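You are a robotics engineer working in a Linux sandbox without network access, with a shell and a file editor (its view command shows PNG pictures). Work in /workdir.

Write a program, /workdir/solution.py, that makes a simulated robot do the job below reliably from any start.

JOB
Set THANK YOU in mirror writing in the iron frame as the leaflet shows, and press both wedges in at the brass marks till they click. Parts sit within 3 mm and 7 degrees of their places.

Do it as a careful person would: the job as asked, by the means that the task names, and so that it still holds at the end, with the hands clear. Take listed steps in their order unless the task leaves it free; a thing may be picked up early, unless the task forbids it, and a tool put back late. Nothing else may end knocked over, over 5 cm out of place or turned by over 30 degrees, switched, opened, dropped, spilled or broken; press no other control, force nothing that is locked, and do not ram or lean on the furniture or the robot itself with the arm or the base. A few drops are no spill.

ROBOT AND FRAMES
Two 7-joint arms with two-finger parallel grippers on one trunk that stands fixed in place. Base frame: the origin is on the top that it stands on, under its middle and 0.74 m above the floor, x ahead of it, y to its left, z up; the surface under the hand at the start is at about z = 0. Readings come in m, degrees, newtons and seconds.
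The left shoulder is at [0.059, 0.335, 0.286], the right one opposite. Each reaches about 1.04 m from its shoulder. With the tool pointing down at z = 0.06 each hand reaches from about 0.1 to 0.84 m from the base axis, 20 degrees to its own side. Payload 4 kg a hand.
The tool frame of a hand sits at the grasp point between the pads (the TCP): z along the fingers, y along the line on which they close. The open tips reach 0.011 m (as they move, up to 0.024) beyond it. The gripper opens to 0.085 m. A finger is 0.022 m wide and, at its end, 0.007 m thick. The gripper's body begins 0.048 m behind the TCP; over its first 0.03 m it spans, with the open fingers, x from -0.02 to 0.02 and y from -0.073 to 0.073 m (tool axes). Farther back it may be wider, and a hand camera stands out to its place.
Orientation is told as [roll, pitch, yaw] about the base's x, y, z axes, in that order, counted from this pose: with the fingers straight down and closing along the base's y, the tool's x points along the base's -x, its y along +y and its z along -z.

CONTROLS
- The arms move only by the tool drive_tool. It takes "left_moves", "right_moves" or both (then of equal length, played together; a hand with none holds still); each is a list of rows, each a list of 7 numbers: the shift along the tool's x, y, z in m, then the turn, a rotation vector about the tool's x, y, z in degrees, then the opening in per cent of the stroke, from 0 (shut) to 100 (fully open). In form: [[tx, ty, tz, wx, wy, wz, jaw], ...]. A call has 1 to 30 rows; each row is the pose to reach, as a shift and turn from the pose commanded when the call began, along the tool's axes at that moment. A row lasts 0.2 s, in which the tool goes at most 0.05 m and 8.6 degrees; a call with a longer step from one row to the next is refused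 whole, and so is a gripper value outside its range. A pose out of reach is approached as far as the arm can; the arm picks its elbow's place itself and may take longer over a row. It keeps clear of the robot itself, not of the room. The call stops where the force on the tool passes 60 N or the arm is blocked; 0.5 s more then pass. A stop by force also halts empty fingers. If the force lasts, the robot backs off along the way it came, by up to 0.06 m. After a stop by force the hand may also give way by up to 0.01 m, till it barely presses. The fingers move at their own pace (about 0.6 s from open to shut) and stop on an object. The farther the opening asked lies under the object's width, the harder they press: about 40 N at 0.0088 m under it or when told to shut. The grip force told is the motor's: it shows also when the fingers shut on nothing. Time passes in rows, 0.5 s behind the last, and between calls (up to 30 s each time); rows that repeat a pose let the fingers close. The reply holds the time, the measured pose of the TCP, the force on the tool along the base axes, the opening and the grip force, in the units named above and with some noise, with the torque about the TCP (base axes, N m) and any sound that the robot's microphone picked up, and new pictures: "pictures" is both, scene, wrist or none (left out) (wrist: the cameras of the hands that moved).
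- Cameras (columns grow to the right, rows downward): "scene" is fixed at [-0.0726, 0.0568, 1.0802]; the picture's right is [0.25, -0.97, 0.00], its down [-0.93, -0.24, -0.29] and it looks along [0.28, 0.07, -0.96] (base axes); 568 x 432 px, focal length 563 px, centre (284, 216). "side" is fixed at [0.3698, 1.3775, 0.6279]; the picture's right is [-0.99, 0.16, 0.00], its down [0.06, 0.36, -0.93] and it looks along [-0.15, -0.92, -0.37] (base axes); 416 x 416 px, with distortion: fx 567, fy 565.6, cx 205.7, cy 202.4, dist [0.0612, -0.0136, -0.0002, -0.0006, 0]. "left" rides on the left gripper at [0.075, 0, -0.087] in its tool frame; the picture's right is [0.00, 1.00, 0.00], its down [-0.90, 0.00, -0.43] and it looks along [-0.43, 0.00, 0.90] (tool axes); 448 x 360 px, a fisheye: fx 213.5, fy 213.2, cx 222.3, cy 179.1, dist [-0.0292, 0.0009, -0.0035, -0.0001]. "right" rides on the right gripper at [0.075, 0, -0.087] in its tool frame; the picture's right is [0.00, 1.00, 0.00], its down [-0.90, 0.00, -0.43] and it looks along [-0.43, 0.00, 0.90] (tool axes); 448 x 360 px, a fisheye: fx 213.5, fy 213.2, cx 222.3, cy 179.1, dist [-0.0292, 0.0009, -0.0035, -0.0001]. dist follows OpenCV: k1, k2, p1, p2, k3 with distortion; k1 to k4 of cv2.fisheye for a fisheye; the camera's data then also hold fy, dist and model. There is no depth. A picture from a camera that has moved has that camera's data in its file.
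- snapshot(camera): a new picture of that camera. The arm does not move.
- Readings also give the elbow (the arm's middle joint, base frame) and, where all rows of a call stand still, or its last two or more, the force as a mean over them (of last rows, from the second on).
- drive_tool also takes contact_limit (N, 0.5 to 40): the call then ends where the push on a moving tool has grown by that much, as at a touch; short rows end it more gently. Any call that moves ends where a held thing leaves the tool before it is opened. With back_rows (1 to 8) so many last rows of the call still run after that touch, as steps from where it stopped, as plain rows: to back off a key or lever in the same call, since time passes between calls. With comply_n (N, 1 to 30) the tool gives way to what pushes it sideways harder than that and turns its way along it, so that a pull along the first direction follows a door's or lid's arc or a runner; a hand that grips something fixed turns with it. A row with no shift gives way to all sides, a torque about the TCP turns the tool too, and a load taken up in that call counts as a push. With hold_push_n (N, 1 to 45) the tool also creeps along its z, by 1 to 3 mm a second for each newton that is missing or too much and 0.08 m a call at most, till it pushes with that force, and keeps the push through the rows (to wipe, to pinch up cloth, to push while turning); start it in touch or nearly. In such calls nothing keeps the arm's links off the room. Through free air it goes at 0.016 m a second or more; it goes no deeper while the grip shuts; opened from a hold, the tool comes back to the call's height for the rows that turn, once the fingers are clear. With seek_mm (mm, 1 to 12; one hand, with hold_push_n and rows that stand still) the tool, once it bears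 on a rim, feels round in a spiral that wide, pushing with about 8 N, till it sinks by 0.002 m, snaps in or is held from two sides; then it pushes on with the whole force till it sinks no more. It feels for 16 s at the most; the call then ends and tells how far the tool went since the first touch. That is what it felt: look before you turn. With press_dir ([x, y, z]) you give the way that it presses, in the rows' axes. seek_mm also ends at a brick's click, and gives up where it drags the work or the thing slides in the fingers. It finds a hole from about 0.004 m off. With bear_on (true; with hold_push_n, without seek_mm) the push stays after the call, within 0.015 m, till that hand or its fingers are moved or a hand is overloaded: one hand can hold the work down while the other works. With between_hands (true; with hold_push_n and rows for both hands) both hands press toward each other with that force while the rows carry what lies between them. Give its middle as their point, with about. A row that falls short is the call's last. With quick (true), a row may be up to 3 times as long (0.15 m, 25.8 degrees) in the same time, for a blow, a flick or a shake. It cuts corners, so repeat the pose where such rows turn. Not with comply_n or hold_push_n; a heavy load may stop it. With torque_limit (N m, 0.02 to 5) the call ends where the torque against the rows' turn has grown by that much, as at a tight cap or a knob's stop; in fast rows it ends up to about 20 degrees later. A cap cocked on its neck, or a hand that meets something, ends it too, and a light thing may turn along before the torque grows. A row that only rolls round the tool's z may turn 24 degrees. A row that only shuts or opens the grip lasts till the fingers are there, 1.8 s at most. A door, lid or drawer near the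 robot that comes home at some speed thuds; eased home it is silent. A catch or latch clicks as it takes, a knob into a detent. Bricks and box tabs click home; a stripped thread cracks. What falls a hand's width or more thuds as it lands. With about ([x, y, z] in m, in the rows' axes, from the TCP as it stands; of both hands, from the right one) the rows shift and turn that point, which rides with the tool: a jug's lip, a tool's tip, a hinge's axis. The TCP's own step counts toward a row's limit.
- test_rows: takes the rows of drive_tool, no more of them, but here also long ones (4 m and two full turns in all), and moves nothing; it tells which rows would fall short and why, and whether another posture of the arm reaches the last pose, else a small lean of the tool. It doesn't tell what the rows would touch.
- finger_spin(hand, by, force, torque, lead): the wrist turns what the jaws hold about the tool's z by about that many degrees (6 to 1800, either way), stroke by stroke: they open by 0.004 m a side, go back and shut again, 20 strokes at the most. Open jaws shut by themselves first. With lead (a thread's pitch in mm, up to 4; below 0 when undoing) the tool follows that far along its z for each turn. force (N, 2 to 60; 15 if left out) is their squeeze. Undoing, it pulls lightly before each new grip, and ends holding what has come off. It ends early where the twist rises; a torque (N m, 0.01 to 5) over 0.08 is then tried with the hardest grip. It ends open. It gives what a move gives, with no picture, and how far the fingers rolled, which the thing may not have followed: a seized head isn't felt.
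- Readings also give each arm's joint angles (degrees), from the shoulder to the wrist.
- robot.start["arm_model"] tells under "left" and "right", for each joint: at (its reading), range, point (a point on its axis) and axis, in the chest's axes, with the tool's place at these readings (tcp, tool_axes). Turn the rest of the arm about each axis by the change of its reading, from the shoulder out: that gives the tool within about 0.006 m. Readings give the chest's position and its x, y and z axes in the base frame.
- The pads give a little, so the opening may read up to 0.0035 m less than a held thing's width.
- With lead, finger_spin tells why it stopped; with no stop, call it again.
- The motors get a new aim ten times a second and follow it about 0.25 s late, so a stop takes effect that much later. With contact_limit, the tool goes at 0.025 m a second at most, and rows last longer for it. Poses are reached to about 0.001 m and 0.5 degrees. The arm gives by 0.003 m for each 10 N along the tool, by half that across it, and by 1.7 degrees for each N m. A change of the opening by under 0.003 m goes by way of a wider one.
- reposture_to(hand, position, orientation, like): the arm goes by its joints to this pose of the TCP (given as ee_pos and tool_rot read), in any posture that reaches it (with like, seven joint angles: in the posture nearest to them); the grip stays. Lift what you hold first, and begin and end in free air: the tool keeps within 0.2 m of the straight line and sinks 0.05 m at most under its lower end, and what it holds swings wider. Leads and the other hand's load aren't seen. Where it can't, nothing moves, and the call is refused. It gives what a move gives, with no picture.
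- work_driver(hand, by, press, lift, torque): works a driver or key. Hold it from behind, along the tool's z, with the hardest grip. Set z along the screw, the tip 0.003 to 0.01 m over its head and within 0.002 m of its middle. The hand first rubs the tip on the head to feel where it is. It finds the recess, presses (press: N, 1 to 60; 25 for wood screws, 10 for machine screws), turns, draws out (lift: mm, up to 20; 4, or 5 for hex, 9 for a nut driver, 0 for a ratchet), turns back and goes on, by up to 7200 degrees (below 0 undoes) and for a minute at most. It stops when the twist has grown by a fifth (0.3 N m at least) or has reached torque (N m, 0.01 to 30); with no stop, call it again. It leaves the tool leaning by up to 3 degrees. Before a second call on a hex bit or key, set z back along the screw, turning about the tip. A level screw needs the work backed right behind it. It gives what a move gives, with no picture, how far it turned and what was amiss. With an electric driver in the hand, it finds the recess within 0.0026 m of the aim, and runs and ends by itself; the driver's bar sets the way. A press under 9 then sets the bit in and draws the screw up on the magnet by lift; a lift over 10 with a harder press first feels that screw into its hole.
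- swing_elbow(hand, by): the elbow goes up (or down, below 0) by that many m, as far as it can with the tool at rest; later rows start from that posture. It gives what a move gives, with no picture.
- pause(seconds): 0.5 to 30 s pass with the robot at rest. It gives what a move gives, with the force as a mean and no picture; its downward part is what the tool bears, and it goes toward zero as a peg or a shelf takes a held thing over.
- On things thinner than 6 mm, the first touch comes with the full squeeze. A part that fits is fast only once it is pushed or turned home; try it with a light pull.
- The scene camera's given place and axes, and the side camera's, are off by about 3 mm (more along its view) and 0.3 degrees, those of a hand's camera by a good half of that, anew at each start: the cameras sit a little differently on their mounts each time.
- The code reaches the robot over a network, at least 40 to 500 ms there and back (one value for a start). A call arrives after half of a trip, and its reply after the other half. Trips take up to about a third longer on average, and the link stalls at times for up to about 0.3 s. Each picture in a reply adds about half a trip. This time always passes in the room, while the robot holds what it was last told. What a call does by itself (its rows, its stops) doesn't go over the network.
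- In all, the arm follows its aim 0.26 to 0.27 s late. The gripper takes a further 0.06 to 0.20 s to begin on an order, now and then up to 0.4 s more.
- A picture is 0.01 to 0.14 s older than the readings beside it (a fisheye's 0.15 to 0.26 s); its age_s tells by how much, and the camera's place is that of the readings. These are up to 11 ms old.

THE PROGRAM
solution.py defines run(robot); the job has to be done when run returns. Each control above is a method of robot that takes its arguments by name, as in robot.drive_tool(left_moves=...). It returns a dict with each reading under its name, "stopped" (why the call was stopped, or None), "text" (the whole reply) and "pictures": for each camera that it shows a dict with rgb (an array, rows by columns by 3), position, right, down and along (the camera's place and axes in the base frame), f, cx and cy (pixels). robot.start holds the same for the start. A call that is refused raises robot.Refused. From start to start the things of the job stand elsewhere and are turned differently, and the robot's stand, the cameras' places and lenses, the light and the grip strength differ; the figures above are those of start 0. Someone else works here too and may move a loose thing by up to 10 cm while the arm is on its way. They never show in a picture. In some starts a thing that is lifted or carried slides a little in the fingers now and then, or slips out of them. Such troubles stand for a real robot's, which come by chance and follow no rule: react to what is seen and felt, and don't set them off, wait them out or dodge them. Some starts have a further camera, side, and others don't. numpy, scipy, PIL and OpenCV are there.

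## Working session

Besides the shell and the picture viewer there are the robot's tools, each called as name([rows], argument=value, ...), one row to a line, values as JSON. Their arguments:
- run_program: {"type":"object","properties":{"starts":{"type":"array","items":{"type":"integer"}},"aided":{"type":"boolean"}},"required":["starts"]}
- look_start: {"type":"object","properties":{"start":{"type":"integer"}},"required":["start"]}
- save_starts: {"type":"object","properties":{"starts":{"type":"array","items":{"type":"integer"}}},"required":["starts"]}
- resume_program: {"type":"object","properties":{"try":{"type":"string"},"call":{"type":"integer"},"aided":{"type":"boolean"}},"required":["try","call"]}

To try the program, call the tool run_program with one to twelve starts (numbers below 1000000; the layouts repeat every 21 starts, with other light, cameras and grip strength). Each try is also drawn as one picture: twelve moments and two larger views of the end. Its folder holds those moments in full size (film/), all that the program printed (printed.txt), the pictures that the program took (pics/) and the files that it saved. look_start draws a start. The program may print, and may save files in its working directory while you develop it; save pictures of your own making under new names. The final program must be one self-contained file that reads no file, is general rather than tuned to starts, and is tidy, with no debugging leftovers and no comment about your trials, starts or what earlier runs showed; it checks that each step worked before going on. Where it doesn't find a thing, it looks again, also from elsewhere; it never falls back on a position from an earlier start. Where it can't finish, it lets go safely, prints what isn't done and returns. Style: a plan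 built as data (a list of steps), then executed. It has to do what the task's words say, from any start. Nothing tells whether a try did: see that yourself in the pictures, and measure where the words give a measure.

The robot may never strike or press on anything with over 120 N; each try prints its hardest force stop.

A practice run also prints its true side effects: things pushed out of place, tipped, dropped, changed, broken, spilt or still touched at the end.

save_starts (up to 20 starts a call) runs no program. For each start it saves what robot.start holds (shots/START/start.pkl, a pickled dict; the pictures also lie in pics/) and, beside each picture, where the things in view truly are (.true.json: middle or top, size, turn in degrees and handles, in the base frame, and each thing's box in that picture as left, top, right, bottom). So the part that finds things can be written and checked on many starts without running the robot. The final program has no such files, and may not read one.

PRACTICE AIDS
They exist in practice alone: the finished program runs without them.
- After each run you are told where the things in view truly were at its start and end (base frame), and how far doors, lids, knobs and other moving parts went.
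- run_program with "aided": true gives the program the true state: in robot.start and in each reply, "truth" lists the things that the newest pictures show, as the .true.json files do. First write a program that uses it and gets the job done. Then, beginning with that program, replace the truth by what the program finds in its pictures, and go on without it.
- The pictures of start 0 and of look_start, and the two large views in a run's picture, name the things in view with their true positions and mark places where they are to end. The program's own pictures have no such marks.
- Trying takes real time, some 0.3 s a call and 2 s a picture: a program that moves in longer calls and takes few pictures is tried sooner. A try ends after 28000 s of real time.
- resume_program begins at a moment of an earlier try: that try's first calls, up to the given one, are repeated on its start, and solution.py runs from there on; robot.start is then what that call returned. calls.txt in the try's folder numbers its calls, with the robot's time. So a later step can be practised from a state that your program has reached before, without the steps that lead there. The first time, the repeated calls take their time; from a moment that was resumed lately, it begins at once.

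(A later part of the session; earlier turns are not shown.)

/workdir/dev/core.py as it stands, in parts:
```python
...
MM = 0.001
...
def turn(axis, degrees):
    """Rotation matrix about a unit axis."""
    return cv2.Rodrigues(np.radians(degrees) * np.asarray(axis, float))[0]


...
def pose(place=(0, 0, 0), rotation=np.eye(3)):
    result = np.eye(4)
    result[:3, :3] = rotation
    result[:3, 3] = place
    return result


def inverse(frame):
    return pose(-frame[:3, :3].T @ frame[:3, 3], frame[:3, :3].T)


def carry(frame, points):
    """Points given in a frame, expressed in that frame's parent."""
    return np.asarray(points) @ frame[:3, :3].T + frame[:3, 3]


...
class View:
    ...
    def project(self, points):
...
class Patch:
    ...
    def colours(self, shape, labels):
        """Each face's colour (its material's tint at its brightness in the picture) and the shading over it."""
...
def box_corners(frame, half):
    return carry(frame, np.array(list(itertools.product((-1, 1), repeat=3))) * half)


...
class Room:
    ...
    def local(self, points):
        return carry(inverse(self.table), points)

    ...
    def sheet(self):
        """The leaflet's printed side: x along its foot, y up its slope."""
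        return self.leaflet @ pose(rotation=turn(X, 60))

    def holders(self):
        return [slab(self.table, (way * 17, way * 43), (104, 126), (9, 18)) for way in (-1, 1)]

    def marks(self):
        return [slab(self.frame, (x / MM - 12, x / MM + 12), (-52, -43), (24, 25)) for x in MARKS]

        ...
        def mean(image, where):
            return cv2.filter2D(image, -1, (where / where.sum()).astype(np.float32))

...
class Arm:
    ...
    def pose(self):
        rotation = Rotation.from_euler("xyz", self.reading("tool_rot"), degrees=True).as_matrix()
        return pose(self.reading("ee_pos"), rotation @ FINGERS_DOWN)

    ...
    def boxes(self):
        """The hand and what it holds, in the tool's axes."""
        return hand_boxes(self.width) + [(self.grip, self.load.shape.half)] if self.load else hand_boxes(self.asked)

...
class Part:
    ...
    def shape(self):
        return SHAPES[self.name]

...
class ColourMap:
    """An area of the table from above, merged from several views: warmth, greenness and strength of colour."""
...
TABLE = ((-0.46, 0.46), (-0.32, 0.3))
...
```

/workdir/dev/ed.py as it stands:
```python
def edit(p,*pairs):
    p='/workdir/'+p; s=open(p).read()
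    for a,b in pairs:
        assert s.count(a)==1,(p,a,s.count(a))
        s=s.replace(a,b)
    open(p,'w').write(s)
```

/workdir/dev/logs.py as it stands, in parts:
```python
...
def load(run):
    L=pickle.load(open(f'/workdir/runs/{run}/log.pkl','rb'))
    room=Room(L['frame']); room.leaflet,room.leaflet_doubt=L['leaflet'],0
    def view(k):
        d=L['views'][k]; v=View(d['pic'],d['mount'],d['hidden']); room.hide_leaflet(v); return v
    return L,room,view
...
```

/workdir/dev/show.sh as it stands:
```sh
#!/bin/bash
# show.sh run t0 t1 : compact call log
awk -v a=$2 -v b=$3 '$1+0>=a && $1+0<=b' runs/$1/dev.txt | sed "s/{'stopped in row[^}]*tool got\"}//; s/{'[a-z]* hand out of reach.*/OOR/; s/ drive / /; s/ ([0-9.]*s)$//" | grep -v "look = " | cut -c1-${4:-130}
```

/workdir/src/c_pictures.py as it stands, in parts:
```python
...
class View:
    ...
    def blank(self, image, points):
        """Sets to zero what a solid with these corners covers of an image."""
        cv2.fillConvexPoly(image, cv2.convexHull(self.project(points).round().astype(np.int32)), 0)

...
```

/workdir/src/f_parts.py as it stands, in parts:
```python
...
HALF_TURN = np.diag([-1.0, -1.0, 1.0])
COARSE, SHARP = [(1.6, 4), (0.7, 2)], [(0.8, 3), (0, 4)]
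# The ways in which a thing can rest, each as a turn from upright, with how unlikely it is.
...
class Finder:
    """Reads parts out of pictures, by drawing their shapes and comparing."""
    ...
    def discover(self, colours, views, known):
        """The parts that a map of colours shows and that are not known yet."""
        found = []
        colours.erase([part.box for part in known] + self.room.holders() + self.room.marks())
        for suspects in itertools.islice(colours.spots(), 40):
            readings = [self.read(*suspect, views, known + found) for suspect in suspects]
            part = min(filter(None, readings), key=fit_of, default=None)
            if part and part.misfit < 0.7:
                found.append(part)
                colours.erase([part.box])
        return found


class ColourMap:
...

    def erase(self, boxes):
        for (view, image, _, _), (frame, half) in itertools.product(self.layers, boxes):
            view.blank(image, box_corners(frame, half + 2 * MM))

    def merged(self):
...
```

```bash
cd /workdir && grep -n "discover" runs/018_start32/dev.txt | cut -c1-1300 | head -8; cat dev/logs.py; cat dev/data.py | head -60; cat src/d_room.py
```

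```text
42:  95.0   discover = [<heart [95.0, 75.9, 20.5] yaw-11.1 t0 m0.06 l1.93> <O [311.3, 39.9, 11.5] yaw166.5 t180 m0.10 l3.51> <heart [-68.7, -194.4, 11.5] yaw111.5 t0 m0.07 l1.88> <O [-296.3, -11.0, 11.5] yaw172.7 t180 lean m0.35 l0.31> <U [-125.3, -73.2, 20.5] yaw88.7 t0 m0.16 l1.29> <bar [-141.1, 56.6, 16.0] yaw-123.3 t0 m0.08 l0.37> <E [-245.8, -6.2, 20.5] yaw0.6 t0 m0.20 l1.00> <T [-64.8, -100.2, 20.5] yaw173.9 t0 m0.09 l2.91> <R [245.7, -64.0, 20.5] yaw1.2 t0 m0.15 l0.87> <H [-224.4, 131.3, 20.5] yaw126.5 t0 m0.14 l1.00> <O [-121.3, -121.6, 11.5] yaw146.5 t180 m0.38 l0.09> <O [72.8, 144.8, 20.5] yaw-145.1 t0 m0.16 l0.86> <A [225.7, 141.6, 20.5] yaw36.7 t0 m0.11 l1.29> <wedge [145.8, 109.4, 23.0] yaw-110.2 t0 m0.09 l2.66> <bar [99.0, -159.8, 7.0] yaw-168.0 t0 m0.10 l0.08>] (13.2s)
720: 931.3   discover = [<bar [187.2, -157.2, 7.0] yaw-168.3 t0 m0.06 l1.99>] (0.3s)
824:1059.4   discover = [<E [-245.6, -5.9, 20.5] yaw-0.8 t0 m0.21 l1.40> <R [245.3, -63.9, 20.5] yaw-0.1 t0 m0.14 l1.50>] (7.5s)
830:1082.1   discover = [] (0.0s)
831:1082.1   discover = [] (0.0s)
867:1122.7   discover = [<E [-245.9, -5.5, 20.5] yaw-0.6 t0 m0.28 l0.44> <R [245.2, -63.9, 20.5] yaw0.8 t0 m0.22 l0.53>] (6.2s)
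874:1145.7   discover = [] (0.0s)
875:1145.7   discover = [] (0.0s)
import pickle,sys,numpy as np
sys.path.insert(0,'/workdir/dev'); from core import *
def load(run):
    L=pickle.load(open(f'/workdir/runs/{run}/log.pkl','rb'))
    room=Room(L['frame']); room.leaflet,room.leaflet_doubt=L['leaflet'],0
    def view(k):
        d=L['views'][k]; v=View(d['pic'],d['mount'],d['hidden']); room.hide_leaflet(v); return v
    return L,room,view
def true_name(t):
    n=t['name']
    return n.split()[1].upper() if n.startswith('letter') else 'heart' if 'heart' in n else 'bar' if 'bar' in n else 'wedge' if 'wedge' in n else None
import pickle,cv2,numpy as np
def load(run):
    out=[]
    for tag,h,L in pickle.load(open(f'/workdir/runs/{run}/log.pkl','rb')):
        for c,p in L['pictures'].items(): out.append(dict(tag=tag,cam=c,pic=p,L=L))
    return out
def sheet(ims,cols,s=1,out='/workdir/view/a.png',labels=None):
    ims=[np.ascontiguousarray(cv2.resize(i,None,fx=s,fy=s,interpolation=cv2.INTER_CUBIC if s>1 else cv2.INTER_AREA)) for i in ims]
    h=max(i.shape[0] for i in ims); w=max(i.shape[1] for i in ims); rows=(len(ims)+cols-1)//cols
    S=np.zeros((rows*h,cols*w,3),np.uint8)
    for k,i in enumerate(ims):
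        if i.ndim==2: i=np.dstack([i]*3)
        if labels: cv2.putText(i,str(labels[k]),(2,12),0,.45,(255,255,0),1)
        S[k//cols*h:k//cols*h+i.shape[0],k%cols*w:k%cols*w+i.shape[1]]=i
    cv2.imwrite(out,S[...,::-1])


# ---------------------------------------------------------------- the room

# The iron frame's own axes: x to the right as seen from the brass marks, y away from them, z up from the table.
BOARD_TOP, FLOOR, RIM, TYPE_TOP = 9 * MM, 14 * MM, 25 * MM, 37 * MM
OUTER = np.array([67.4, 54.2]) * MM
INNER = OUTER - 12 * MM
MARKS = (-27.7 * MM, 27.7 * MM)
BOARD = ((-290, 290), (-105, 145))
FAR = 0.03  # gaps wider than this are not told apart


def slab(frame, *extent):
    """A box, as pose and half sizes, from its extent in mm along a frame's axes."""
    low, high = np.transpose(extent) * MM
    return frame @ pose((low + high) / 2), np.abs(high - low) / 2


def column(place, radius, height):
    """Boxes that together make an eight-sided column; sizes in mm."""
    return [slab(pose((*place, 0), turn(Z, angle)), (-radius, radius), (-0.42 * radius, 0.42 * radius), (0, height))
            for angle in (0, 45, 90, 135)]


def box_corners(frame, half):
    return carry(frame, np.array(list(itertools.product((-1, 1), repeat=3))) * half)


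def clearance(poses, moving, fixed):
    """For each pose, the least gap between the boxes that move with it and the fixed boxes."""
    poses = np.reshape(poses, (-1, 1, 4, 4))
    frames = (poses @ np.array([frame for frame, _ in moving])).reshape(-1, 4, 4)
    halves = np.tile([half for _, half in moving], (len(poses), 1))
    fixed_frames, fixed_halves = map(np.array, zip(*fixed))
    offsets = np.einsum("nmi,mij->nmj", frames[:, None, :3, 3] - fixed_frames[:, :3, 3], fixed_frames[:, :3, :3])
    rough = np.linalg.norm(np.maximum(np.abs(offsets) - fixed_halves, 0), axis=-1)
    a, b = np.nonzero(rough < np.linalg.norm(halves, axis=-1)[:, None] + FAR)
    own = frames[a, :3, :3].transpose(0, 2, 1) @ fixed_frames[b, :3, :3]
    crossed = np.cross(own[:, :, None], np.eye(3)).reshape(-1, 9, 3)
    axes = unit(np.concatenate([np.broadcast_to(np.eye(3), own.shape), own, crossed], axis=1))
    parted = (np.abs(axes @ offsets[a, b, :, None]) - np.abs(axes) @ fixed_halves[b, :, None]
              - np.abs(axes @ own.transpose(0, 2, 1)) @ halves[a, :, None])[..., 0]
    parted[(axes ** 2).sum(-1) < 0.5] = -1
    least = np.full(len(poses), FAR)
    np.minimum.at(least, a // len(moving), parted.max(1, initial=-1))
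    return least


def plane(frame, xs, ys, z=0.0):
    """A grid of points in a frame, row by row."""
    x, y = np.meshgrid(xs, ys)
    return carry(frame, np.dstack([x, y, np.full(x.shape, z)]))


class Room:
    """The iron frame and what stands round it. The table's axes are the frame's as it was first found."""

    def __init__(self, frame):
        self.table = self.frame = frame
        self.leaflet, self.leaflet_doubt = frame @ pose((0, 0.165, 0)), 100

    def at(self, x, y, z):
        return carry(self.table, np.array([x, y, z]))

    def local(self, points):
        return carry(inverse(self.table), points)

    def in_frame(self, point):
        return carry(inverse(self.frame), point)

    @property
    def sheet(self):
        """The leaflet's printed side: x along its foot, y up its slope."""
        return self.leaflet @ pose(rotation=turn(X, 60))

    def holders(self):
        return [slab(self.table, (way * 17, way * 43), (104, 126), (9, 18)) for way in (-1, 1)]

    def marks(self):
        return [slab(self.frame, (x / MM - 12, x / MM + 12), (-52, -43), (24, 25)) for x in MARKS]

    def iron(self):
        (x, y), (u, v), top = OUTER / MM, INNER / MM, RIM / MM
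        return [slab(self.frame, *extent) for extent in (
            ((-x, -u), (-y, y), (0, top)), ((u, x), (-y, y), (0, top)),
            ((-x, x), (-y, -v), (0, top)), ((-x, x), (v, y), (0, top)), ((-x, x), (-y, y), (0, FLOOR / MM)))]

    def ground(self):
        return [slab(self.table, (-900, 900), (-900, 900), (-200, 0)), slab(self.table, *BOARD, (-100, BOARD_TOP / MM))]

    def upright(self):
        """Leaflet, walls and the robot's own post and feet."""
        wide, base = 213 + self.leaflet_doubt, np.eye(4)
        return [slab(self.sheet, (-wide, wide), (0, 310), (-50, 1)), slab(self.leaflet, (-wide, wide), (60, 200), (0, 100)),
                slab(self.table, (-900, 900), (400, 600), (0, 900)), slab(self.table, (580, 800), (-900, 900), (0, 900)),
                slab(base, (0, 90), (-35, 35), (65, 110)), slab(base, (-150, 30), (-35, 35), (0, 900)),
                *column((0, 0), 55, 110), *(side for shoulder in SHOULDERS.values() for side in column(shoulder[:2], 48, 350))]

    def fittings(self):
        return self.iron() + self.holders() + self.upright()

    def scenery(self, point):
        """The fixtures that can hide a thing at this point or be taken for a part of it."""
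        near = np.clip(self.local(point)[:2, None] / MM + (-45, 45), *np.transpose(BOARD)[..., None])
        grey = self.iron()[:4] + ([slab(self.table, *near, (0, BOARD_TOP / MM))] if np.ptp(near, axis=1).all() else [])
        return [(box(2 * half, "any", coloured), frame)
                for coloured, boxes in ((False, grey), (True, self.holders() + self.marks())) for frame, half in boxes]

    def hide_leaflet(self, view):
        for left, low in itertools.product(range(-210, 210, 60), range(20, 300, 70)):
            view.blank(view.valid, box_corners(*slab(self.sheet, (left, left + 61), (low, low + 71), (0, 0))))

    def level(self, point):
        """Height of what a thing at this point would stand on."""
        if (np.abs(self.in_frame(point)[:2]) < INNER).all():
            return FLOOR
        x, y, _ = self.local(point) / MM
        return BOARD_TOP if BOARD[0][0] < x < BOARD[0][1] and BOARD[1][0] < y < BOARD[1][1] else 0.0

    def perches(self, point):
        """Heights at which a thing at this point may also lie, on the rim or on the type."""
        return [RIM + 1.5 * MM, TYPE_TOP] if (np.abs(self.in_frame(point)[:2]) < OUTER + 5 * MM).all() else []

    def locate_leaflet(self, views):
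        """Finds the easel by the eight drawings on the leaflet; tells whether they were seen."""
        cell = 4
        drawing = np.array([(-181, 229), (-105, 216), (-119, 159), (-195, 173)])
        drawings = [(drawing + (100.3 * column, -132 * row), 0.45) for row in (0, 1) for column in range(4 - 2 * row)]
        drawings += [(drawing, 1.0), (drawing + (200.6, -120), 0.85), (rectangle(91, 73, 151.5, 68.5), 0.85)]
        pattern = np.zeros((240, 416), np.float32)
        for outline, darkness in drawings:
            cv2.fillConvexPoly(pattern, (outline + (208, -10)).round().astype(np.int32), -darkness)
        pattern = cv2.resize(pattern, None, fx=1 / cell, fy=1 / cell, interpolation=cv2.INTER_AREA)
        pattern -= smooth(pattern, 6)
        xs, ys = (np.arange(-368, 368, cell) + cell / 2) * MM, (np.arange(10, 250, cell) + cell / 2) * MM

        def match(away, yaw):
            foot = self.table @ pose((0, away * MM, 0), turn(Z, yaw))
            grid, total, count = plane(foot @ pose(rotation=turn(X, 60)), xs, ys), 0.0, 0.3
            for view in views:
                light, seen = view.sample(view.channels[..., 2], grid)
                light, seen = np.log(light + 8), seen.astype(np.float32)
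                total, count = total + (light - smooth(light * seen, 6) / (smooth(seen, 6) + 1e-6)) * seen, count + seen
            scores = cv2.matchTemplate(total / count, pattern, cv2.TM_CCOEFF_NORMED)[0]
            return scores.max(), away, yaw, foot @ pose(((scores.argmax() * cell - 160) * MM, 0, 0))

        best = max((match(away, yaw) for away in range(140, 230, 8) for yaw in range(-9, 10, 3)), key=lambda m: m[0])
        for step in (4, 2, 1):
            best = max((match(best[1] + i * step, best[2] + j * step / 3) for i in (-1, 0, 1) for j in (-1, 0, 1)),
                       key=lambda m: m[0])
        if best[0] > 0.45:
            self.leaflet, self.leaflet_doubt = best[3], 0
        return best[0] > 0.45


def frame_guesses(view):
    """Where a picture shows a dark oblong with two brass marks on one rim, the likeliest first."""
    cell = 3 * MM
    xs, ys = np.arange(0.0, 0.8, cell), np.arange(-0.6, 0.6, cell)
    channels, seen = view.sample(cv2.blur(view.channels, (2, 2), anchor=(0, 0)), plane(np.eye(4), xs, ys, RIM))
    light = np.log(channels[..., 2] + 8)
    brass = np.clip(np.minimum(channels[..., 0], 8 * channels[..., 1]) / (channels[..., 2] + 15), 0, 0.6) * seen
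    plain = np.exp(-(channels[..., 0] / (0.3 * channels[..., 2] + 4)) ** 2) * seen
    steps = np.arange(-36, 37) * cell
    best, best_yaw = np.zeros(light.shape), np.zeros(light.shape)
    for yaw in range(0, 360, 4):
        x, y, _ = np.moveaxis(plane(pose(rotation=turn(Z, -yaw)), steps, steps), -1, 0)
        beyond = np.maximum(np.abs(x) - OUTER[0], np.abs(y) - OUTER[1])
        mark = (np.abs(np.abs(x) - MARKS[1]) < 12 * MM) & (np.abs(y + 47 * MM) < 4 * MM)

        def mean(image, where):
            return cv2.filter2D(image, -1, (where / where.sum()).astype(np.float32))

        edge = mean(light, (beyond > 2 * MM) & (beyond < 12 * MM)) - mean(light, (beyond < 0) & (beyond > -10 * MM) & ~mark)
        marked = np.minimum(mean(brass, mark & (x < 0)), mean(brass, mark & (x > 0))) - 2 * mean(brass, beyond < 0)
        score = np.clip(edge, 0, 0.4) * np.maximum(marked, 0) * mean(plain, beyond < -14 * MM) ** 4
        best, best_yaw = np.maximum(best, score), np.where(score > best, yaw, best_yaw)
    peaks = np.argwhere((best == ndimage.maximum_filter(best, 25)) & (best > 0.006))
    return [(best[i, j], pose((xs[j], ys[i], 0), turn(Z, best_yaw[i, j])))
            for i, j in sorted(peaks, key=lambda peak: -best[tuple(peak)])]


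def rim_rays(view, frame, reach):
    """Rays, in the camera's axes, to the rim's outer edges where they stand against the board."""
    eye, rays = carry(inverse(frame), view.eye), []
    step = 0.25 * MM
    across = np.arange(-reach, reach, step)
    for axis, way in itertools.product((0, 1), (1, -1)):
        if way * eye[axis] > OUTER[axis] - 2 * MM:
            continue
        along = np.arange(4 * MM - OUTER[1 - axis], OUTER[1 - axis] - 3 * MM, MM)
        grid = np.full((len(along), len(across), 3), RIM)
        grid[..., axis], grid[..., 1 - axis] = way * (OUTER[axis] + across), along[:, None]
        channels, seen = view.sample(view.channels, carry(frame, grid))
        rise = ndimage.gaussian_filter(np.log(channels[..., 2] + 8), (1.2, 2.5), order=(0, 1))
        plain = (np.abs(channels[..., 0]) < 0.25 * channels[..., 2] + 3).all(1) & seen.all(1)
        for row in range(1, len(along), 3):
            k = rise[row, 1:-1].argmax() + 1
            before, peak, after = rise[row, k - 1:k + 2]
            if plain[row] and peak > 0.008 and before < peak > after:
                point = grid[row, k].copy()
                point[axis] += way * step * (before - after) / (2 * (before - 2 * peak + after))
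                rays.append([*carry(inverse(view.frame) @ frame, point), axis, way])
    return np.reshape(rays, (-1, 5))


def fit_rim(views, frame, play=1.0):
    """The frame's pose and the camera's seat on its mount (within its play), from the rim's edges;
    also the share of edge that fits."""
    def unpack(values):
        return frame @ nudge([*values[:2], 0, 0, 0, values[2]]), nudge(values[3:])

    def misses(values, found):
        placed, mount = unpack(values)
        result = []
        for view, rays in zip(views, found):
            camera = inverse(placed) @ view.frame @ mount
            ways = rays[:, :3] @ camera[:3, :3].T
            points = camera[:3, 3] + ways * (RIM - camera[2, 3]) / ways[:, 2:]
            axes = rays[:, 3].astype(int)
            result.append((points[np.arange(len(rays)), axes] * rays[:, 4] - OUTER[axes]) / MM)
        return np.concatenate(result)

    def costs(values, found, scale):
        miss = misses(values, found)
        softened = np.sign(miss) * scale * np.sqrt(np.log1p((miss / scale) ** 2))
        return np.concatenate([softened, 0.1 * values[:3], values[3:] * (0.4, 0.4, 0.25, 5, 5, 5) / play])

    values = np.zeros(9)
    for reach in (6, 4, 2.5):
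        placed, mount = unpack(values)
        found = [rim_rays(view.reseated(mount), placed, reach * MM) for view in views]
        values = least_squares(costs, values, ftol=1e-4, args=(found, reach / 8)).x
    return *unpack(values), np.sum(np.abs(misses(values, found)) < 0.6) / (150 * len(views))
```

```bash
cd /workdir; cat > /tmp/h.py <<'E'
import sys; sys.path.insert(0,'/workdir/dev')
from logs import *; from data import sheet
L,room,view=load('018_start32')
ims=[];lab=[]
for k in range(0,16):
    v=view(k); p=room.at(0,.115,.02); px=v.project(p[None])[0]
    d=np.linalg.norm(v.eye-p)
    if d<0.3 and 50<px[0]<400 and 40<px[1]<320:
        x,y=px.astype(int); im=L['views'][k]['pic']['rgb']
        ims.append(im[max(y-50,0):y+50,max(x-50,0):x+50]); lab.append(f'{k} {d:.2f}')
sheet(ims,4,3,labels=lab)
import glob,json
for s in range(21):
    T={}
    for f in glob.glob(f'/workdir/shots/{s}/pics/*.true.json'):
        J=json.load(open(f)); 
        for t in (J if isinstance(J,list) else J.get('things',J)):
            if 'wedge' in t['name']: T[tuple(np.round(t.get('middle',t.get('centre')),3))]=t.get('turn',t.get('yaw'))
    fr=pose((.298,.109,0),turn(Z,-90)) if s in(0,5,6,11,19) else pose((.346,-.136,0),turn(Z,-45))
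    print(s,[(np.round(carry(inverse(fr),np.array(p))*1e3).tolist(),y) for p,y in T.items()])
E
python /tmp/h.py
```

```text
0 [([-109.0, 46.0, 23.0], -162.0), ([4.0, 95.0, 23.0], -155.0)]
1 [([-47.0, 92.0, 23.0], 139.0), ([39.0, 88.0, 23.0], 20.0)]
2 [([-102.0, 38.0, 23.0], 111.0), ([43.0, 90.0, 23.0], 162.0)]
3 [([-60.0, 98.0, 23.0], -63.0), ([91.0, 169.0, 5.0], 129.0)]
4 [([-115.0, 86.0, 23.0], -129.0), ([-8.0, 80.0, 23.0], -10.0)]
5 [([-116.0, 33.0, 23.0], 107.0), ([13.0, 160.0, 5.0], 90.0)]
6 [([-67.0, 160.0, 5.0], -88.0), ([78.0, 135.0, 23.0], -179.0)]
7 [([83.0, 157.0, 14.0], 134.0), ([109.0, 55.0, 23.0], -93.0)]
8 [([-25.0, 161.0, 5.0], 123.0), ([75.0, 160.0, 14.0], -36.0)]
9 [([-109.0, 59.0, 23.0], 16.0), ([6.0, 83.0, 23.0], 146.0)]
10 [([46.0, 161.0, 5.0], -39.0), ([136.0, 86.0, 23.0], -14.0)]
11 [([-30.0, 115.0, 23.0], -90.0), ([146.0, 109.0, 23.0], -19.0)]
12 [([-100.0, 88.0, 23.0], 31.0), ([60.0, 138.0, 23.0], -78.0)]
13 [([-109.0, 164.0, 17.0], 45.0), ([59.0, 122.0, 23.0], -104.0)]
14 [([-120.0, 69.0, 23.0], 157.0), ([-1.0, 100.0, 23.0], 7.0)]
15 [([-28.0, 88.0, 23.0], 76.0), ([48.0, 82.0, 23.0], 121.0)]
16 [([-97.0, 97.0, 23.0], 175.0), ([1.0, 126.0, 23.0], 75.0)]
17 [([-105.0, 37.0, 23.0], 137.0), ([16.0, 161.0, 5.0], -48.0)]
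18 [([-64.0, 136.0, 23.0], -101.0), ([77.0, 120.0, 23.0], -22.0)]
19 [([-142.0, 127.0, 23.0], 29.0), ([-4.0, 142.0, 23.0], -9.0)]
20 [([-126.0, 37.0, 23.0], 123.0), ([30.0, 115.0, 23.0], -45.0)]
```

View /workdir/view/a.png

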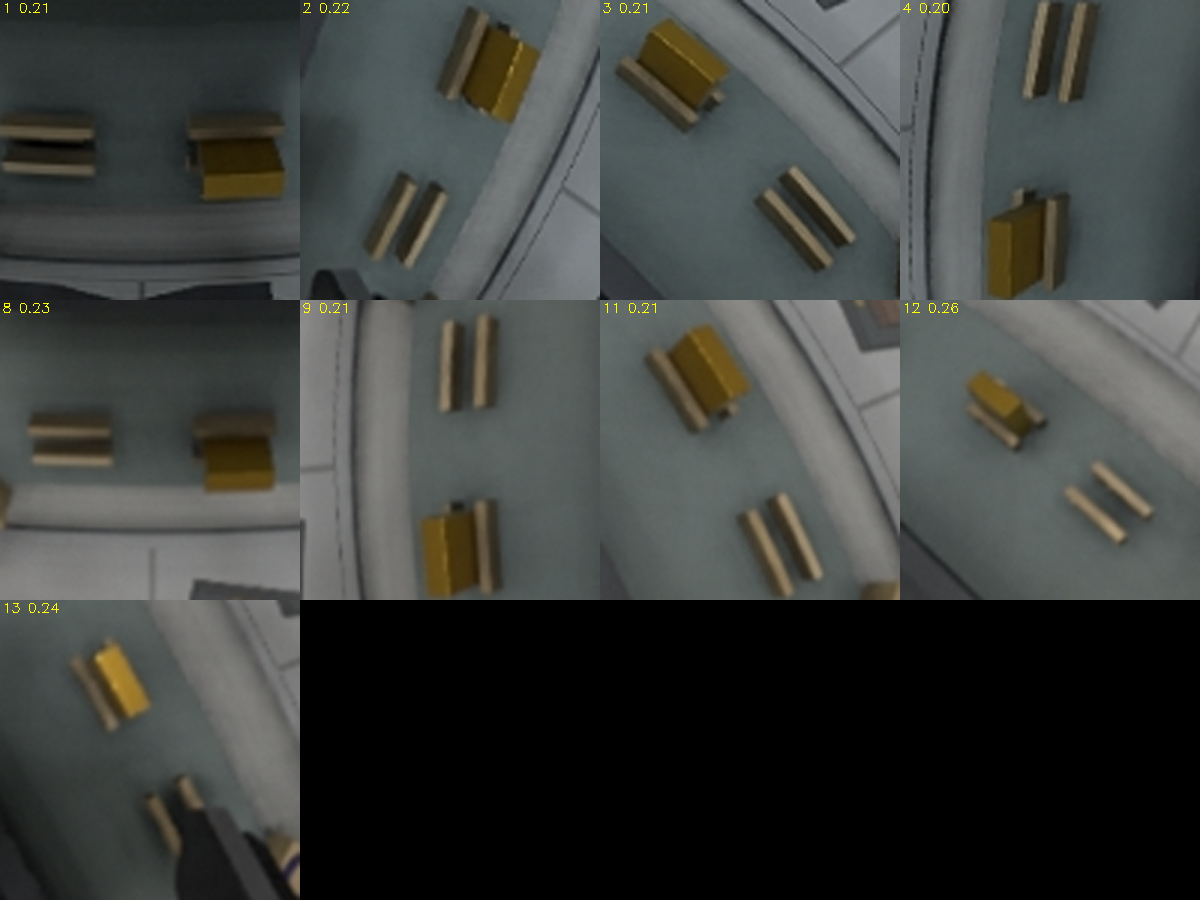

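```bash
cd /workdir && cat src/c_pictures.py && cat > /tmp/h2.py <<'E'
import sys; sys.path.insert(0,'/workdir/dev')
from logs import *; from data import sheet
for run in ('018_start32','018_start36','016_start40','014_start29'):
  L,room,view=load(run)
  views=[view(k) for k in range(1,16)]
  cm=ColourMap(views,room,TABLE)
  for name,b in (('L',room.holders()[0]),('R',room.holders()[1])):
    vals=[]
    for v,image,_,_ in cm.layers:
        m=np.ones(image.shape[:2],np.uint8); v.blank(m,box_corners(*b))
        if (m==0).sum()>100 and (v.valid[m==0]>0).mean()>.9: vals.append(np.percentile(np.linalg.norm(image[m==0][:,:2],axis=1),[70,98]).round(2).tolist())
    print(run,name,vals[:7])
E
python /tmp/h2.py
```

```text
# ---------------------------------------------------------------- pictures

CHANNEL_WEIGHTS = np.float32([1.0, 2.0])
FINE = 3  # shapes are drawn this much finer than the picture


def smooth(image, sigma):
    return cv2.GaussianBlur(image, (0, 0), sigma)


def squared(colour):
    """Squared size of a colour difference, in units of one that starts to count less."""
    return (colour[..., 0] ** 2 + colour[..., 1] ** 2) / 0.09


class View:
    """A picture in colour channels in which table, board, iron and shadows come out as zero."""

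    def __init__(self, picture, mount=np.eye(4), hidden=()):
        axes = np.column_stack([picture["right"], picture["down"], picture["along"]])
        self.frame = pose(picture["position"], Rotation.from_matrix(axes).as_matrix()) @ mount
        self.focal = np.array([picture["f"], picture.get("fy", picture["f"])])
        self.middle = np.array([picture["cx"], picture["cy"]])
        self.model, self.dist = picture.get("model"), picture.get("dist")
        rgb = picture["rgb"].astype(np.float32)
        self.valid = self.open_part(rgb.shape[:2], hidden)
        self.channels = self.balanced(rgb)

    @property
    def eye(self):
        return self.frame[:3, 3]

    def reseated(self, mount):
        """The same view with the camera sitting differently on its mount."""
        twin = copy.copy(self)
        twin.frame = self.frame @ mount
        return twin

    def project(self, points):
        x, y, z = np.moveaxis(carry(inverse(self.frame), points), -1, 0)
        radius = np.hypot(x, y) + 1e-12
        if self.model == "fisheye":
            angle = np.minimum(np.arctan2(radius, z), 1.4)
            reach = angle * np.polyval([*self.dist[::-1], 1], angle ** 2)
        else:
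            reach = radius / np.maximum(z, 1e-3)
        return np.stack([x, y], -1) * (reach / radius)[..., None] * self.focal + self.middle

    def open_part(self, size, hidden):
        """The pixels that neither the lens's rim nor the given solids cover."""
        valid = np.ones(size, np.uint8)
        if self.model == "fisheye":
            rows, columns = np.indices(size)
            valid[np.hypot(columns - self.middle[0], rows - self.middle[1]) > 1.01 * self.focal[0]] = 0
        for corners in hidden:
            self.blank(valid, corners)
        return valid.astype(np.float32)

    def blank(self, image, points):
        """Sets to zero what a solid with these corners covers of an image."""
        cv2.fillConvexPoly(image, cv2.convexHull(self.project(points).round().astype(np.int32)), 0)

    def balanced(self, rgb):
        """Warmth, greenness and brightness, white-balanced on the grey things round each pixel."""
        logs = np.log(smooth(rgb, 1.0) + 4)
        cast = np.dstack([logs[..., 0] - logs[..., 2], logs[..., 1] - (logs[..., 0] + logs[..., 2]) / 2])
        lit = (self.valid > 0) & (logs.mean(-1) > np.log(28))
        usual = np.median(cast[lit & (np.abs(cast - (-0.03, 0.03)) < (0.3, 0.1)).all(-1)], axis=0)
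        local = usual
        for sigma, margin in ((24, (0.22, 0.075)), (7, (0.15, 0.07))):
            grey = (lit & (np.abs(cast - local) < margin).all(-1)).astype(np.uint8)
            grey = cv2.erode(grey, np.ones((5, 5), np.uint8)).astype(np.float32)[..., None]
            local = (smooth(cast * grey, sigma) + 0.02 * local) / (smooth(grey, sigma)[..., None] + 0.02)
        red = rgb[..., 0] * np.exp(-local[..., 0] / 2)
        green = rgb[..., 1] * np.exp(-local[..., 1])
        blue = rgb[..., 2] * np.exp(local[..., 0] / 2)
        return np.dstack([red - blue, green - (red + blue) / 2, (red + green + blue) / 3]).astype(np.float32)

    def sample(self, image, points):
        """An image's values at a grid of points in the room, and whether each point is in view."""
        pixels = self.project(points).astype(np.float32)
        return (cv2.remap(image, pixels, None, cv2.INTER_LINEAR),
                cv2.remap(self.valid, pixels, None, cv2.INTER_LINEAR) > 0.99)


class Patch:
    """The part of a view round one thing, redrawn as a small pinhole picture to compare shapes with."""

    def __init__(self, view, shape, frame, margin=9 * MM, others=()):
        self.view = view
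        forward = unit(frame[:3, 3] - view.eye)
        side = max((frame[:3, 0], frame[:3, 1]), key=lambda a: min(np.linalg.norm(np.cross(a, forward)), 0.3))
        down = unit(np.cross(forward, side))
        self.camera = pose(view.eye, np.column_stack([np.cross(down, forward), down, forward]))
        self.to_camera = inverse(self.camera)
        self.distance = np.linalg.norm(frame[:3, 3] - view.eye)
        self.focal = min(view.focal[0], self.distance / (0.55 * MM))
        self.corner = np.zeros(2)
        outline = self.pixels(carry(frame, shape.corners))
        border = margin * self.focal / self.distance
        self.corner = np.floor(outline.min(0) - border)
        self.size = np.minimum(np.ceil(outline.max(0) + border) - self.corner, 400).astype(int)
        rows, columns = np.indices(self.size[::-1])
        rays = np.dstack([columns + self.corner[0], rows + self.corner[1], np.full(rows.shape, self.focal)])
        channels, seen = view.sample(view.channels, carry(self.camera, rays))
        self.weight = (seen & ~self.covered(shape, frame, others)).astype(np.float32)
        own = self.silhouette(shape, frame)
        self.share = self.weight[own].mean() if own.any() else 0.0
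        level = np.mean(channels[..., 2][own]) + 8 if own.any() else 100.0
        self.light = channels[..., 2] / level
        self.colour = channels[..., :2] / level * CHANNEL_WEIGHTS

    def pixels(self, points):
        local = carry(self.to_camera, points)
        return local[:, :2] / np.maximum(local[:, 2:], 0.01) * self.focal - self.corner

    def silhouette(self, shape, frame, grow=0):
        mask = np.zeros(self.size[::-1], np.uint8)
        outline = cv2.convexHull((self.pixels(carry(frame, shape.corners)) * 16).astype(np.int32))
        cv2.fillConvexPoly(mask, outline, 1, cv2.LINE_8, 4)
        return cv2.dilate(mask, np.ones((2 * grow + 1,) * 2, np.uint8)) > 0

    def plain(self):
        """The same patch with all colours alike."""
        twin = copy.copy(self)
        strength = np.linalg.norm(self.colour, axis=-1)
        twin.light = np.clip(4 * strength / (self.light + 0.1) - 0.4, 0, 1) * (0.6 + strength)
        twin.colour = twin.light[..., None] * np.float32(TINTS["any"][0])
        return twin

    def covered(self, shape, frame, others):
        """The pixels that belong to other things."""
        own = self.silhouette(shape, frame)
        mask = np.zeros(own.shape, bool)
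        for other_shape, other_frame in others:
            offset = carry(self.to_camera, other_frame[:3, 3])
            if offset[2] < 0.02 or np.hypot(*offset[:2]) > shape.radius + other_shape.radius + 0.025:
                continue
            theirs = self.silhouette(other_shape, other_frame, grow=2)
            if in_front(self.view.eye, other_shape, other_frame, shape, frame):
                mask |= theirs
            elif other_shape.coloured:
                mask |= theirs & ~own
        return mask

    def labels(self, shape, frame):
        """A fine drawing of a shape in which each face has its colour's number."""
        points = ((self.pixels(carry(frame, shape.points)) * FINE + (FINE - 1) / 2) * 16).astype(np.int32)
        eye = (self.view.eye - frame[:3, 3]) @ frame[:3, :3]
        shown = np.flatnonzero(shape.normals @ eye > shape.offsets)
        if eye[2] < shape.half[2] - RELIEF:
            shown = np.concatenate([shown[shown >= shape.body_faces], shown[shown < shape.body_faces]])
        labels = np.zeros(self.size[::-1] * FINE, np.uint8)
        for face in shown.tolist():
            cv2.fillPoly(labels, [points[loop] for loop in shape.loops[face]], shape.shades[face], cv2.LINE_8, 4)
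        return labels

    def colours(self, shape, labels):
        """Each face's colour (its material's tint at its brightness in the picture) and the shading over it."""
        labels, kernel = labels[1::FINE, 1::FINE].copy(), np.ones((3, 3), np.uint8)
        inner = cv2.erode(labels, kernel) == cv2.dilate(labels, kernel)
        weight = (self.weight * (0.05 + inner) + 1e-6).ravel()
        total, light, warm, green = (np.bincount(labels.ravel(), weight * np.ravel(v), len(shape.tints) + 1)[1:]
                                     for v in (1.0, self.light, self.colour[..., 0], self.colour[..., 1]))
        tint = np.column_stack([warm, green]) / CHANNEL_WEIGHTS / (light[:, None] + 1e-9)
        tint = np.clip(tint, shape.tints[:, 0] - shape.tints[:, 1], shape.tints[:, 0] + shape.tints[:, 1])
        level = np.maximum((light + 0.01) / (total + 0.01), 0.15)
        inside = self.weight * (inner & (labels > 0))
        flat = np.append(0, level).astype(np.float32)[labels]
        shading = (smooth(self.light * inside, 2.5) + 0.003) / (smooth(flat * inside, 2.5) + 0.003)
        paints = np.zeros((256, 1, 2), np.float32)
        paints[1:len(level) + 1, 0] = tint * CHANNEL_WEIGHTS * level[:, None]
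        return paints, cv2.merge([np.clip(shading, 0.5, 2)] * 2)

    def draw(self, labels, colours, blur):
        paints, shading = colours
        fine = cv2.LUT(cv2.merge([labels] * 2), paints)
        coarse = cv2.blur(fine, (FINE, FINE))[1::FINE, 1::FINE]
        return smooth(coarse * shading, np.hypot(blur, 0.9))

    def target(self, blur):
        return smooth(self.colour, blur) if blur else self.colour

    def mismatch(self, shape, frame):
        """What this shape leaves unexplained, and what there is to explain."""
        labels, target = self.labels(shape, frame), self.target(0.6)
        drawn = self.draw(labels, self.colours(shape, labels), 0.6)
        left, whole = (np.log1p(squared(image)) for image in (target - drawn, target))
        return np.array([(left * self.weight).sum(), (whole * self.weight).sum()])


def in_front(eye, shape, frame, other_shape, other_frame):
    """Whether the first box can hide the second, judged by the face that parts them best."""
    best, answer = -np.inf, False
    for sign, (a, at), (b, bt) in ((-1, (shape, frame), (other_shape, other_frame)),
                                   (1, (other_shape, other_frame), (shape, frame))):
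        corners, local_eye = carry(inverse(at) @ bt, b.corners), carry(inverse(at), eye)
        for axis, way in itertools.product(range(3), (1, -1)):
            gap = (way * corners[:, axis]).min() - a.half[axis]
            if gap > best:
                best, answer = gap, sign * (way * local_eye[axis] - a.half[axis]) > 0
    return answer


def descend(patches, shape, placed, count, stages, prior=0.0):
    """Gauss-Newton on the pictures: placed(values) is the shape's pose; the values are about mm."""
    values = np.zeros(count)
    for blur, rounds in stages:
        step = max(0.4, 0.4 * blur)
        for _ in range(rounds):
            matrix, gradient = np.diag(np.ones(count) * prior + 0.02), -prior * values
            frames = [placed(values + shift) for shift in np.vstack([np.zeros(count), step * np.eye(count),
                                                                     -step * np.eye(count)])]
            for patch in patches:
                labels = [patch.labels(shape, frame) for frame in frames]
                colours = patch.colours(shape, labels[0])
                drawn = np.array([patch.draw(drawing, colours, blur) for drawing in labels])
                error = patch.target(blur) - drawn[0]
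                weight = (patch.weight / (1 + squared(error))).repeat(2)
                slopes = (drawn[1:count + 1] - drawn[count + 1:]).reshape(count, -1) / (2 * step)
                matrix += (slopes * weight) @ slopes.T
                gradient += (slopes * weight) @ error.ravel()
            change = np.clip(1.4 * np.linalg.solve(matrix, gradient), -3, 3)
            values = values + change
            if np.abs(change).max() < 0.06 + 0.06 * blur:
                break
    return placed(values)
018_start32 L [[0.91, 1.19], [1.01, 1.2], [0.89, 1.15], [0.46, 0.96], [0.87, 1.06], [0.88, 1.07], [0.98, 1.08]]
018_start32 R [[0.34, 0.43], [0.34, 0.43], [0.34, 0.48], [0.33, 0.46], [0.37, 0.52], [0.35, 0.48], [0.25, 0.36]]
018_start36 L [[0.59, 1.08], [0.36, 1.04], [0.45, 1.06], [0.57, 1.07], [0.57, 1.06], [0.49, 1.06], [0.5, 1.05]]
018_start36 R [[0.36, 0.58], [0.36, 0.62], [0.36, 0.64], [0.38, 0.62], [0.34, 0.48], [0.36, 0.52], [0.41, 0.8]]
016_start40 L [[0.34, 0.42], [0.32, 0.41], [0.32, 0.41], [0.31, 0.41], [0.32, 0.39], [0.32, 0.37], [0.31, 0.41]]
016_start40 R [[0.36, 0.43], [0.33, 0.41], [0.34, 0.41], [0.35, 0.41], [0.33, 0.43], [0.34, 0.41], [0.25, 0.36]]
014_start29 L [[0.37, 0.51], [0.33, 0.48], [0.33, 0.48], [0.34, 0.49], [0.41, 0.51], [0.33, 0.48], [0.33, 0.47]]
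014_start29 R [[0.37, 0.53], [0.38, 0.53], [0.38, 0.49], [0.36, 0.49], [0.39, 0.55], [0.38, 0.55], [0.3, 0.39]]
```

```bash
cd /workdir && python - <<'E'
import sys; sys.path.insert(0,'dev')
from ed import edit
edit('src/f_parts.py',
('''        colours.erase([part.box for part in known] + self.room.holders() + self.room.marks())
''','''        colours.erase([part.box for part in known] + self.room.marks())
        colours.erase(self.room.holders(), up_to=PALE)
'''),
('''    def erase(self, boxes):
        for (view, image, _, _), (frame, half) in itertools.product(self.layers, boxes):
            view.blank(image, box_corners(frame, half + 2 * MM))
''','''    def erase(self, boxes, up_to=np.inf):
        """Takes out the colours, up to this strength, that lie within these boxes."""
        for view, image, _, _ in self.layers:
            outside = np.ones(image.shape[:2], np.uint8)
            for frame, half in boxes:
                view.blank(outside, box_corners(frame, half + 2 * MM))
            image[(outside == 0) & (np.linalg.norm(image[..., :2], axis=-1) < up_to)] = 0
'''),
('''COARSE, SHARP = [(1.6''','''PALE = 0.65  # a strength of colour between those of the wedges' wooden holders and of brass
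COARSE, SHARP = [(1.6'''))
E
python dev/build.py; cat > /tmp/h3.py <<'E'
import sys; sys.path.insert(0,'/workdir/dev')
from logs import *
for run in ('018_start32','018_start36','016_start40','014_start29'):
  L,room,view=load(run)
  views=[view(k) for k in range(1,17) if L['views'][k]['t']<100]
  found=Finder(room).discover(ColourMap(views,room,TABLE),views,[])
  print(run,len(found),[(p.name,np.round(room.local(p.place)*1e3,1).tolist(),round(p.tilt),round(p.misfit,2),round(p.lead,2)) for p in found if p.name=='wedge' or abs(room.local(p.place)[1]-.115)<.03 and abs(room.local(p.place)[0])<.07])
E
python /tmp/h3.py; dev/show.sh 018_start32 520 568 150;  dev/show.sh 018_start32 894 932 200
```

```text
2100 lines
018_start32 16 [('wedge', [-29.7, 115.4, 21.0], 90, np.float32(0.14), np.float32(0.06)), ('wedge', [145.7, 109.0, 23.0], 0, np.float32(0.14), np.float32(1.16))]
018_start36 15 [('wedge', [47.3, 81.1, 23.0], 0, np.float32(0.09), np.float32(0.46)), ('wedge', [-27.3, 88.4, 23.0], 0, np.float32(0.43), np.float32(0.03))]
016_start40 16 [('wedge', [-141.5, 126.7, 23.0], 0, np.float32(0.1), np.float32(2.64)), ('wedge', [-4.3, 141.4, 23.0], 0, np.float32(0.18), np.float32(1.03))]
014_start29 16 [('wedge', [-25.7, 162.3, 4.5], 90, np.float32(0.07), np.float32(0.04)), ('H', [-0.4, 92.8, 20.5], 0, np.float32(0.24), np.float32(0.63)), ('wedge', [75.7, 160.0, 14.0], 0, np.float32(0.13), np.float32(0.26))]
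 521.8     #298 r n10 c2.0 [-38.4, -7.1, 57.9] w25.3 F[0.1, -0.7, 0.4] TOUCH 8  
 524.3     #299 r n13 c2.0 [-41.4, -6.9, 56.5] w25.3 F[0.9, -1.3, -0.4] TOUCH 9  
 526.0     #300 r n5 c6 [-41.4, -7.2, 54.9] w25.3 F[-0.0, 0.1, 1.1] TOUCH 5  
 526.0   sink = 0.08539
 527.2     #301 r n1 c [-42.0, -6.9, 54.9] w29.2 F[-0.3, -0.2, 0.2]  
 528.9     #302 r n5 c [-41.8, -6.0, 109.1] w29.2 F[0.2, -0.1, -0.3]  
 528.9   let_go = <heart [-44.3, -7.2, 25.6] yaw0.0 t0 m0.00 l0.00>
 530.3     #303 r n1 c [-41.9, -6.0, 108.9] w85.1 F[-0.2, -0.1, 0.5]  
 531.4   locate heart v55 [0.9, -0.1, 0.0] 1.0 [np.float32(0.05), np.float32(0.05), np.float32(0.07)] True frame [-0.2, -0.0]
 531.4 > carry_out U at -23, -7 mm
 531.4   setting_hold <U [-125.3, -73.2, 20.5] yaw88.6 t0 m0.16 l1.29> = <right w25 g6 a[0.0, 0.0, -1.0] p[4.0, 0.0, 29.0] ->[-23.1, -7.4, 25.5]>
 531.4 > take <U [-125.3, -73.2, 20.5] yaw88.6 t0 m0.16 l1.29> <right w25 g6 a[0.0, 0.0, -1.0] p[4.0, 0.0, 29.0] ->[-23.1, -7.4, 25.5]>
 535.2     #306 r n14 c [-125.3, -71.3, 105.5] w85.1 F[-0.2, 0.8, 0.8]  
 536.3   refit v56 <U [-124.8, -73.1, 20.5] yaw87.3 t0 m0.11 l1.29>
 536.3   read block  [12, 13, 14, 15, 56] <U [-125.1, -73.2, 20.5] yaw88.1 t0 m0.15 l1.45>
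 538.0     #309 r n3 c [-124.7, -70.5, 79.9] w36.5 F[-1.0, 0.5, 0.5]  
 539.8     #310 r n6 c4 [-123.5, -69.2, 53.5] w36.5 F[0.3, 0.3, -0.7]  
 540.8     #311 r n2 c4 [-125.0, -69.8, 50.7] w36.5 F[0.4, 0.0, -0.3]  
 542.0     #312 r n1 c [-124.9, -69.8, 50.9] w25.2 F[-0.2, -0.6, 0.2]  
 543.4     #313 r n4 c [-126.1, -69.3, 106.7] w25.2 F[0.2, 0.2, -0.4]  
 543.4   lag = [0.8886 0.1734]
 545.4     #314 swing r n0 c [-125.9, -69.2, 106.2] w25.2 F[-0.6, -0.1, 0.1]  OOR
 548.8     #315 r n14 c [-19.6, -7.8, 95.5] w25.2 F[-0.2, 1.2, 0.0]  
 549.9   grip [0.0, 0.0, 0.0] [0.0, 0.0, 0.0]
 551.2     #318 r n2 c [-15.2, -10.4, 84.0] w25.2 F[-0.2, 0.4, 0.4]  
 553.6     #319 r n9 c3 [-14.9, -9.6, 57.6] w25.2 F[-0.1, 1.2, -1.3]  
 555.5     #320 r n9 c2.0 [-15.5, -7.4, 57.0] w25.2 F[0.0, -1.0, 0.5] TOUCH 6  
 558.2     #321 r n13 c2.0 [-19.3, -7.6, 56.7] w25.2 F[1.3, -1.0, 0.4] TOUCH 10 
 559.7     #322 r n5 c6 [-19.7, -7.7, 55.9] w25.2 F[0.9, -0.4, 0.5] TOUCH 5  
 559.7   sink = -0.02753
 560.9     #323 r n1 c [-19.7, -7.3, 57.6] w29.4 F[0.8, 0.4, 3.3]  
 562.5     #324 r n5 c [-18.6, -8.3, 111.9] w29.4 F[-0.3, -0.7, -0.3]  
 562.5   let_go = <U [-22.8, -7.7, 25.5] yaw-0.1 t0 m0.00 l0.00>
 563.7     #325 r n1 c [-18.7, -8.3, 111.6] w85.1 F[-0.2, 0.8, -0.2]  
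 564.8   locate U v58 [1.0, -2.6, 0.0] 0.1 [np.float32(0.18), np.float32(0.22), np.float32(0.65)] False frame [-0.3, -0.1]
 566.6     #328 r n4 c [37.5, 1.5, 117.5] w85.1 F[-0.3, -0.4, -0.3]  
 567.7   locate U v59 [0.6, -2.7, 0.0] 0.7 [np.float32(0.15), np.float32(0.15), np.float32(0.84)] False frame [-0.7, 0.3]
 567.7 !! U at -23, -7 mm: the U is not in its place
 567.7 > recover
 894.7   read bar thorough [94, 95] <bar [98.8, -159.3, 7.0] yaw-167.9 t0 m0.09 l0.99>
 894.7   inspect = <bar [98.8, -159.3, 7.0] yaw-167.9 t0 m0.09 l0.99>
 894.7   setting_hold <bar [98.8, -159.3, 7.0] yaw-167.9 t0 m0.09 l0.99> = None
 894.7   setting_hold <bar [98.8, -159.3, 7.0] yaw-167.9 t0 m0.09 l0.99> = None
 894.7   turning_hold <bar [98.8, -159.3, 7.0] yaw-167.9 t0 m0.09 l0.99> = <left w12 g6 a[0.26, 0.0, -0.97] p[-48.0, 0.0, 22.0] ->[135.0, -20.0, 16.0]>
 894.7 > take <bar [98.8, -159.3, 7.0] yaw-167.9 t0 m0.09 l0.99> <left w12 g6 a[0.26, 0.0, -0.97] p[-48.0, 0.0, 22.0] ->[135.0, -20.0, 16.0]>
 894.7 > park right
 901.5     #549 r n23 c [438.8, 85.4, 568.3] w85.0 F[0.5, 0.5, -0.9]  
 904.0     #550 swing l n0 c [-494.0, -77.5, 568.0] w85.1 F[-0.1, -0.7, -0.3]  OOR
 909.7     #551 l n25 c [145.7, -149.7, 84.4] w24.5 F[0.6, 0.2, 0.0]  
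 910.8   refit v96 <bar [99.1, -159.0, 7.0] yaw-168.4 t0 m0.05 l0.99>
 912.2     #554 l n3 c [146.1, -149.0, 57.1] w24.5 F[0.7, -0.4, -0.1]  
 913.9     #555 l n5 c4 [145.3, -149.7, 39.8] w24.5 F[0.3, -0.6, 1.7] TOUCH 5  
 915.3     #556 l n4 c [146.5, -149.5, 84.2] w24.5 F[-0.3, -0.8, -0.5]  
 915.3 !! bar at 0, -26 mm: the fingers met something over the bar
 915.3 > recover
 917.4     #558 l n2 c [146.6, -149.1, 99.9] w24.5 F[0.3, 0.0, 0.7]  
 917.4 > carry_out bar at 0, -26 mm
 917.4 > inspect <bar [99.1, -159.0, 7.0] yaw-168.4 t0 m0.05 l0.00>
 919.1     #559 swing l n0 c [146.7, -149.1, 99.9] w24.5 F[0.4, 0.1, 0.1]  OOR
 925.0     #560 l n26 c [98.0, -108.0, 68.3] w85.0 F[0.9, -0.4, 0.6]  
 926.1   refit v97 <bar [110.7, -158.9, 7.0] yaw-173.3 t0 m9.83 l0.00>
 926.1 > search [99.1, -159.0, 7.0]
 928.4     #563 swing l n0 c [98.1, -108.1, 68.4] w85.0 F[-0.1, -1.1, 0.7]  OOR
 930.2     #564 l n5 c [81.0, -84.4, 134.8] w85.0 F[-0.1, -0.0, -0.2]  
 931.3   discover = [<bar [187.2, -157.2, 7.0] yaw-168.3 t0 m0.06 l1.99>]
 931.3 !! bar at 0, -26 mm: the bar is not as it was seen
 931.3 > recover
```

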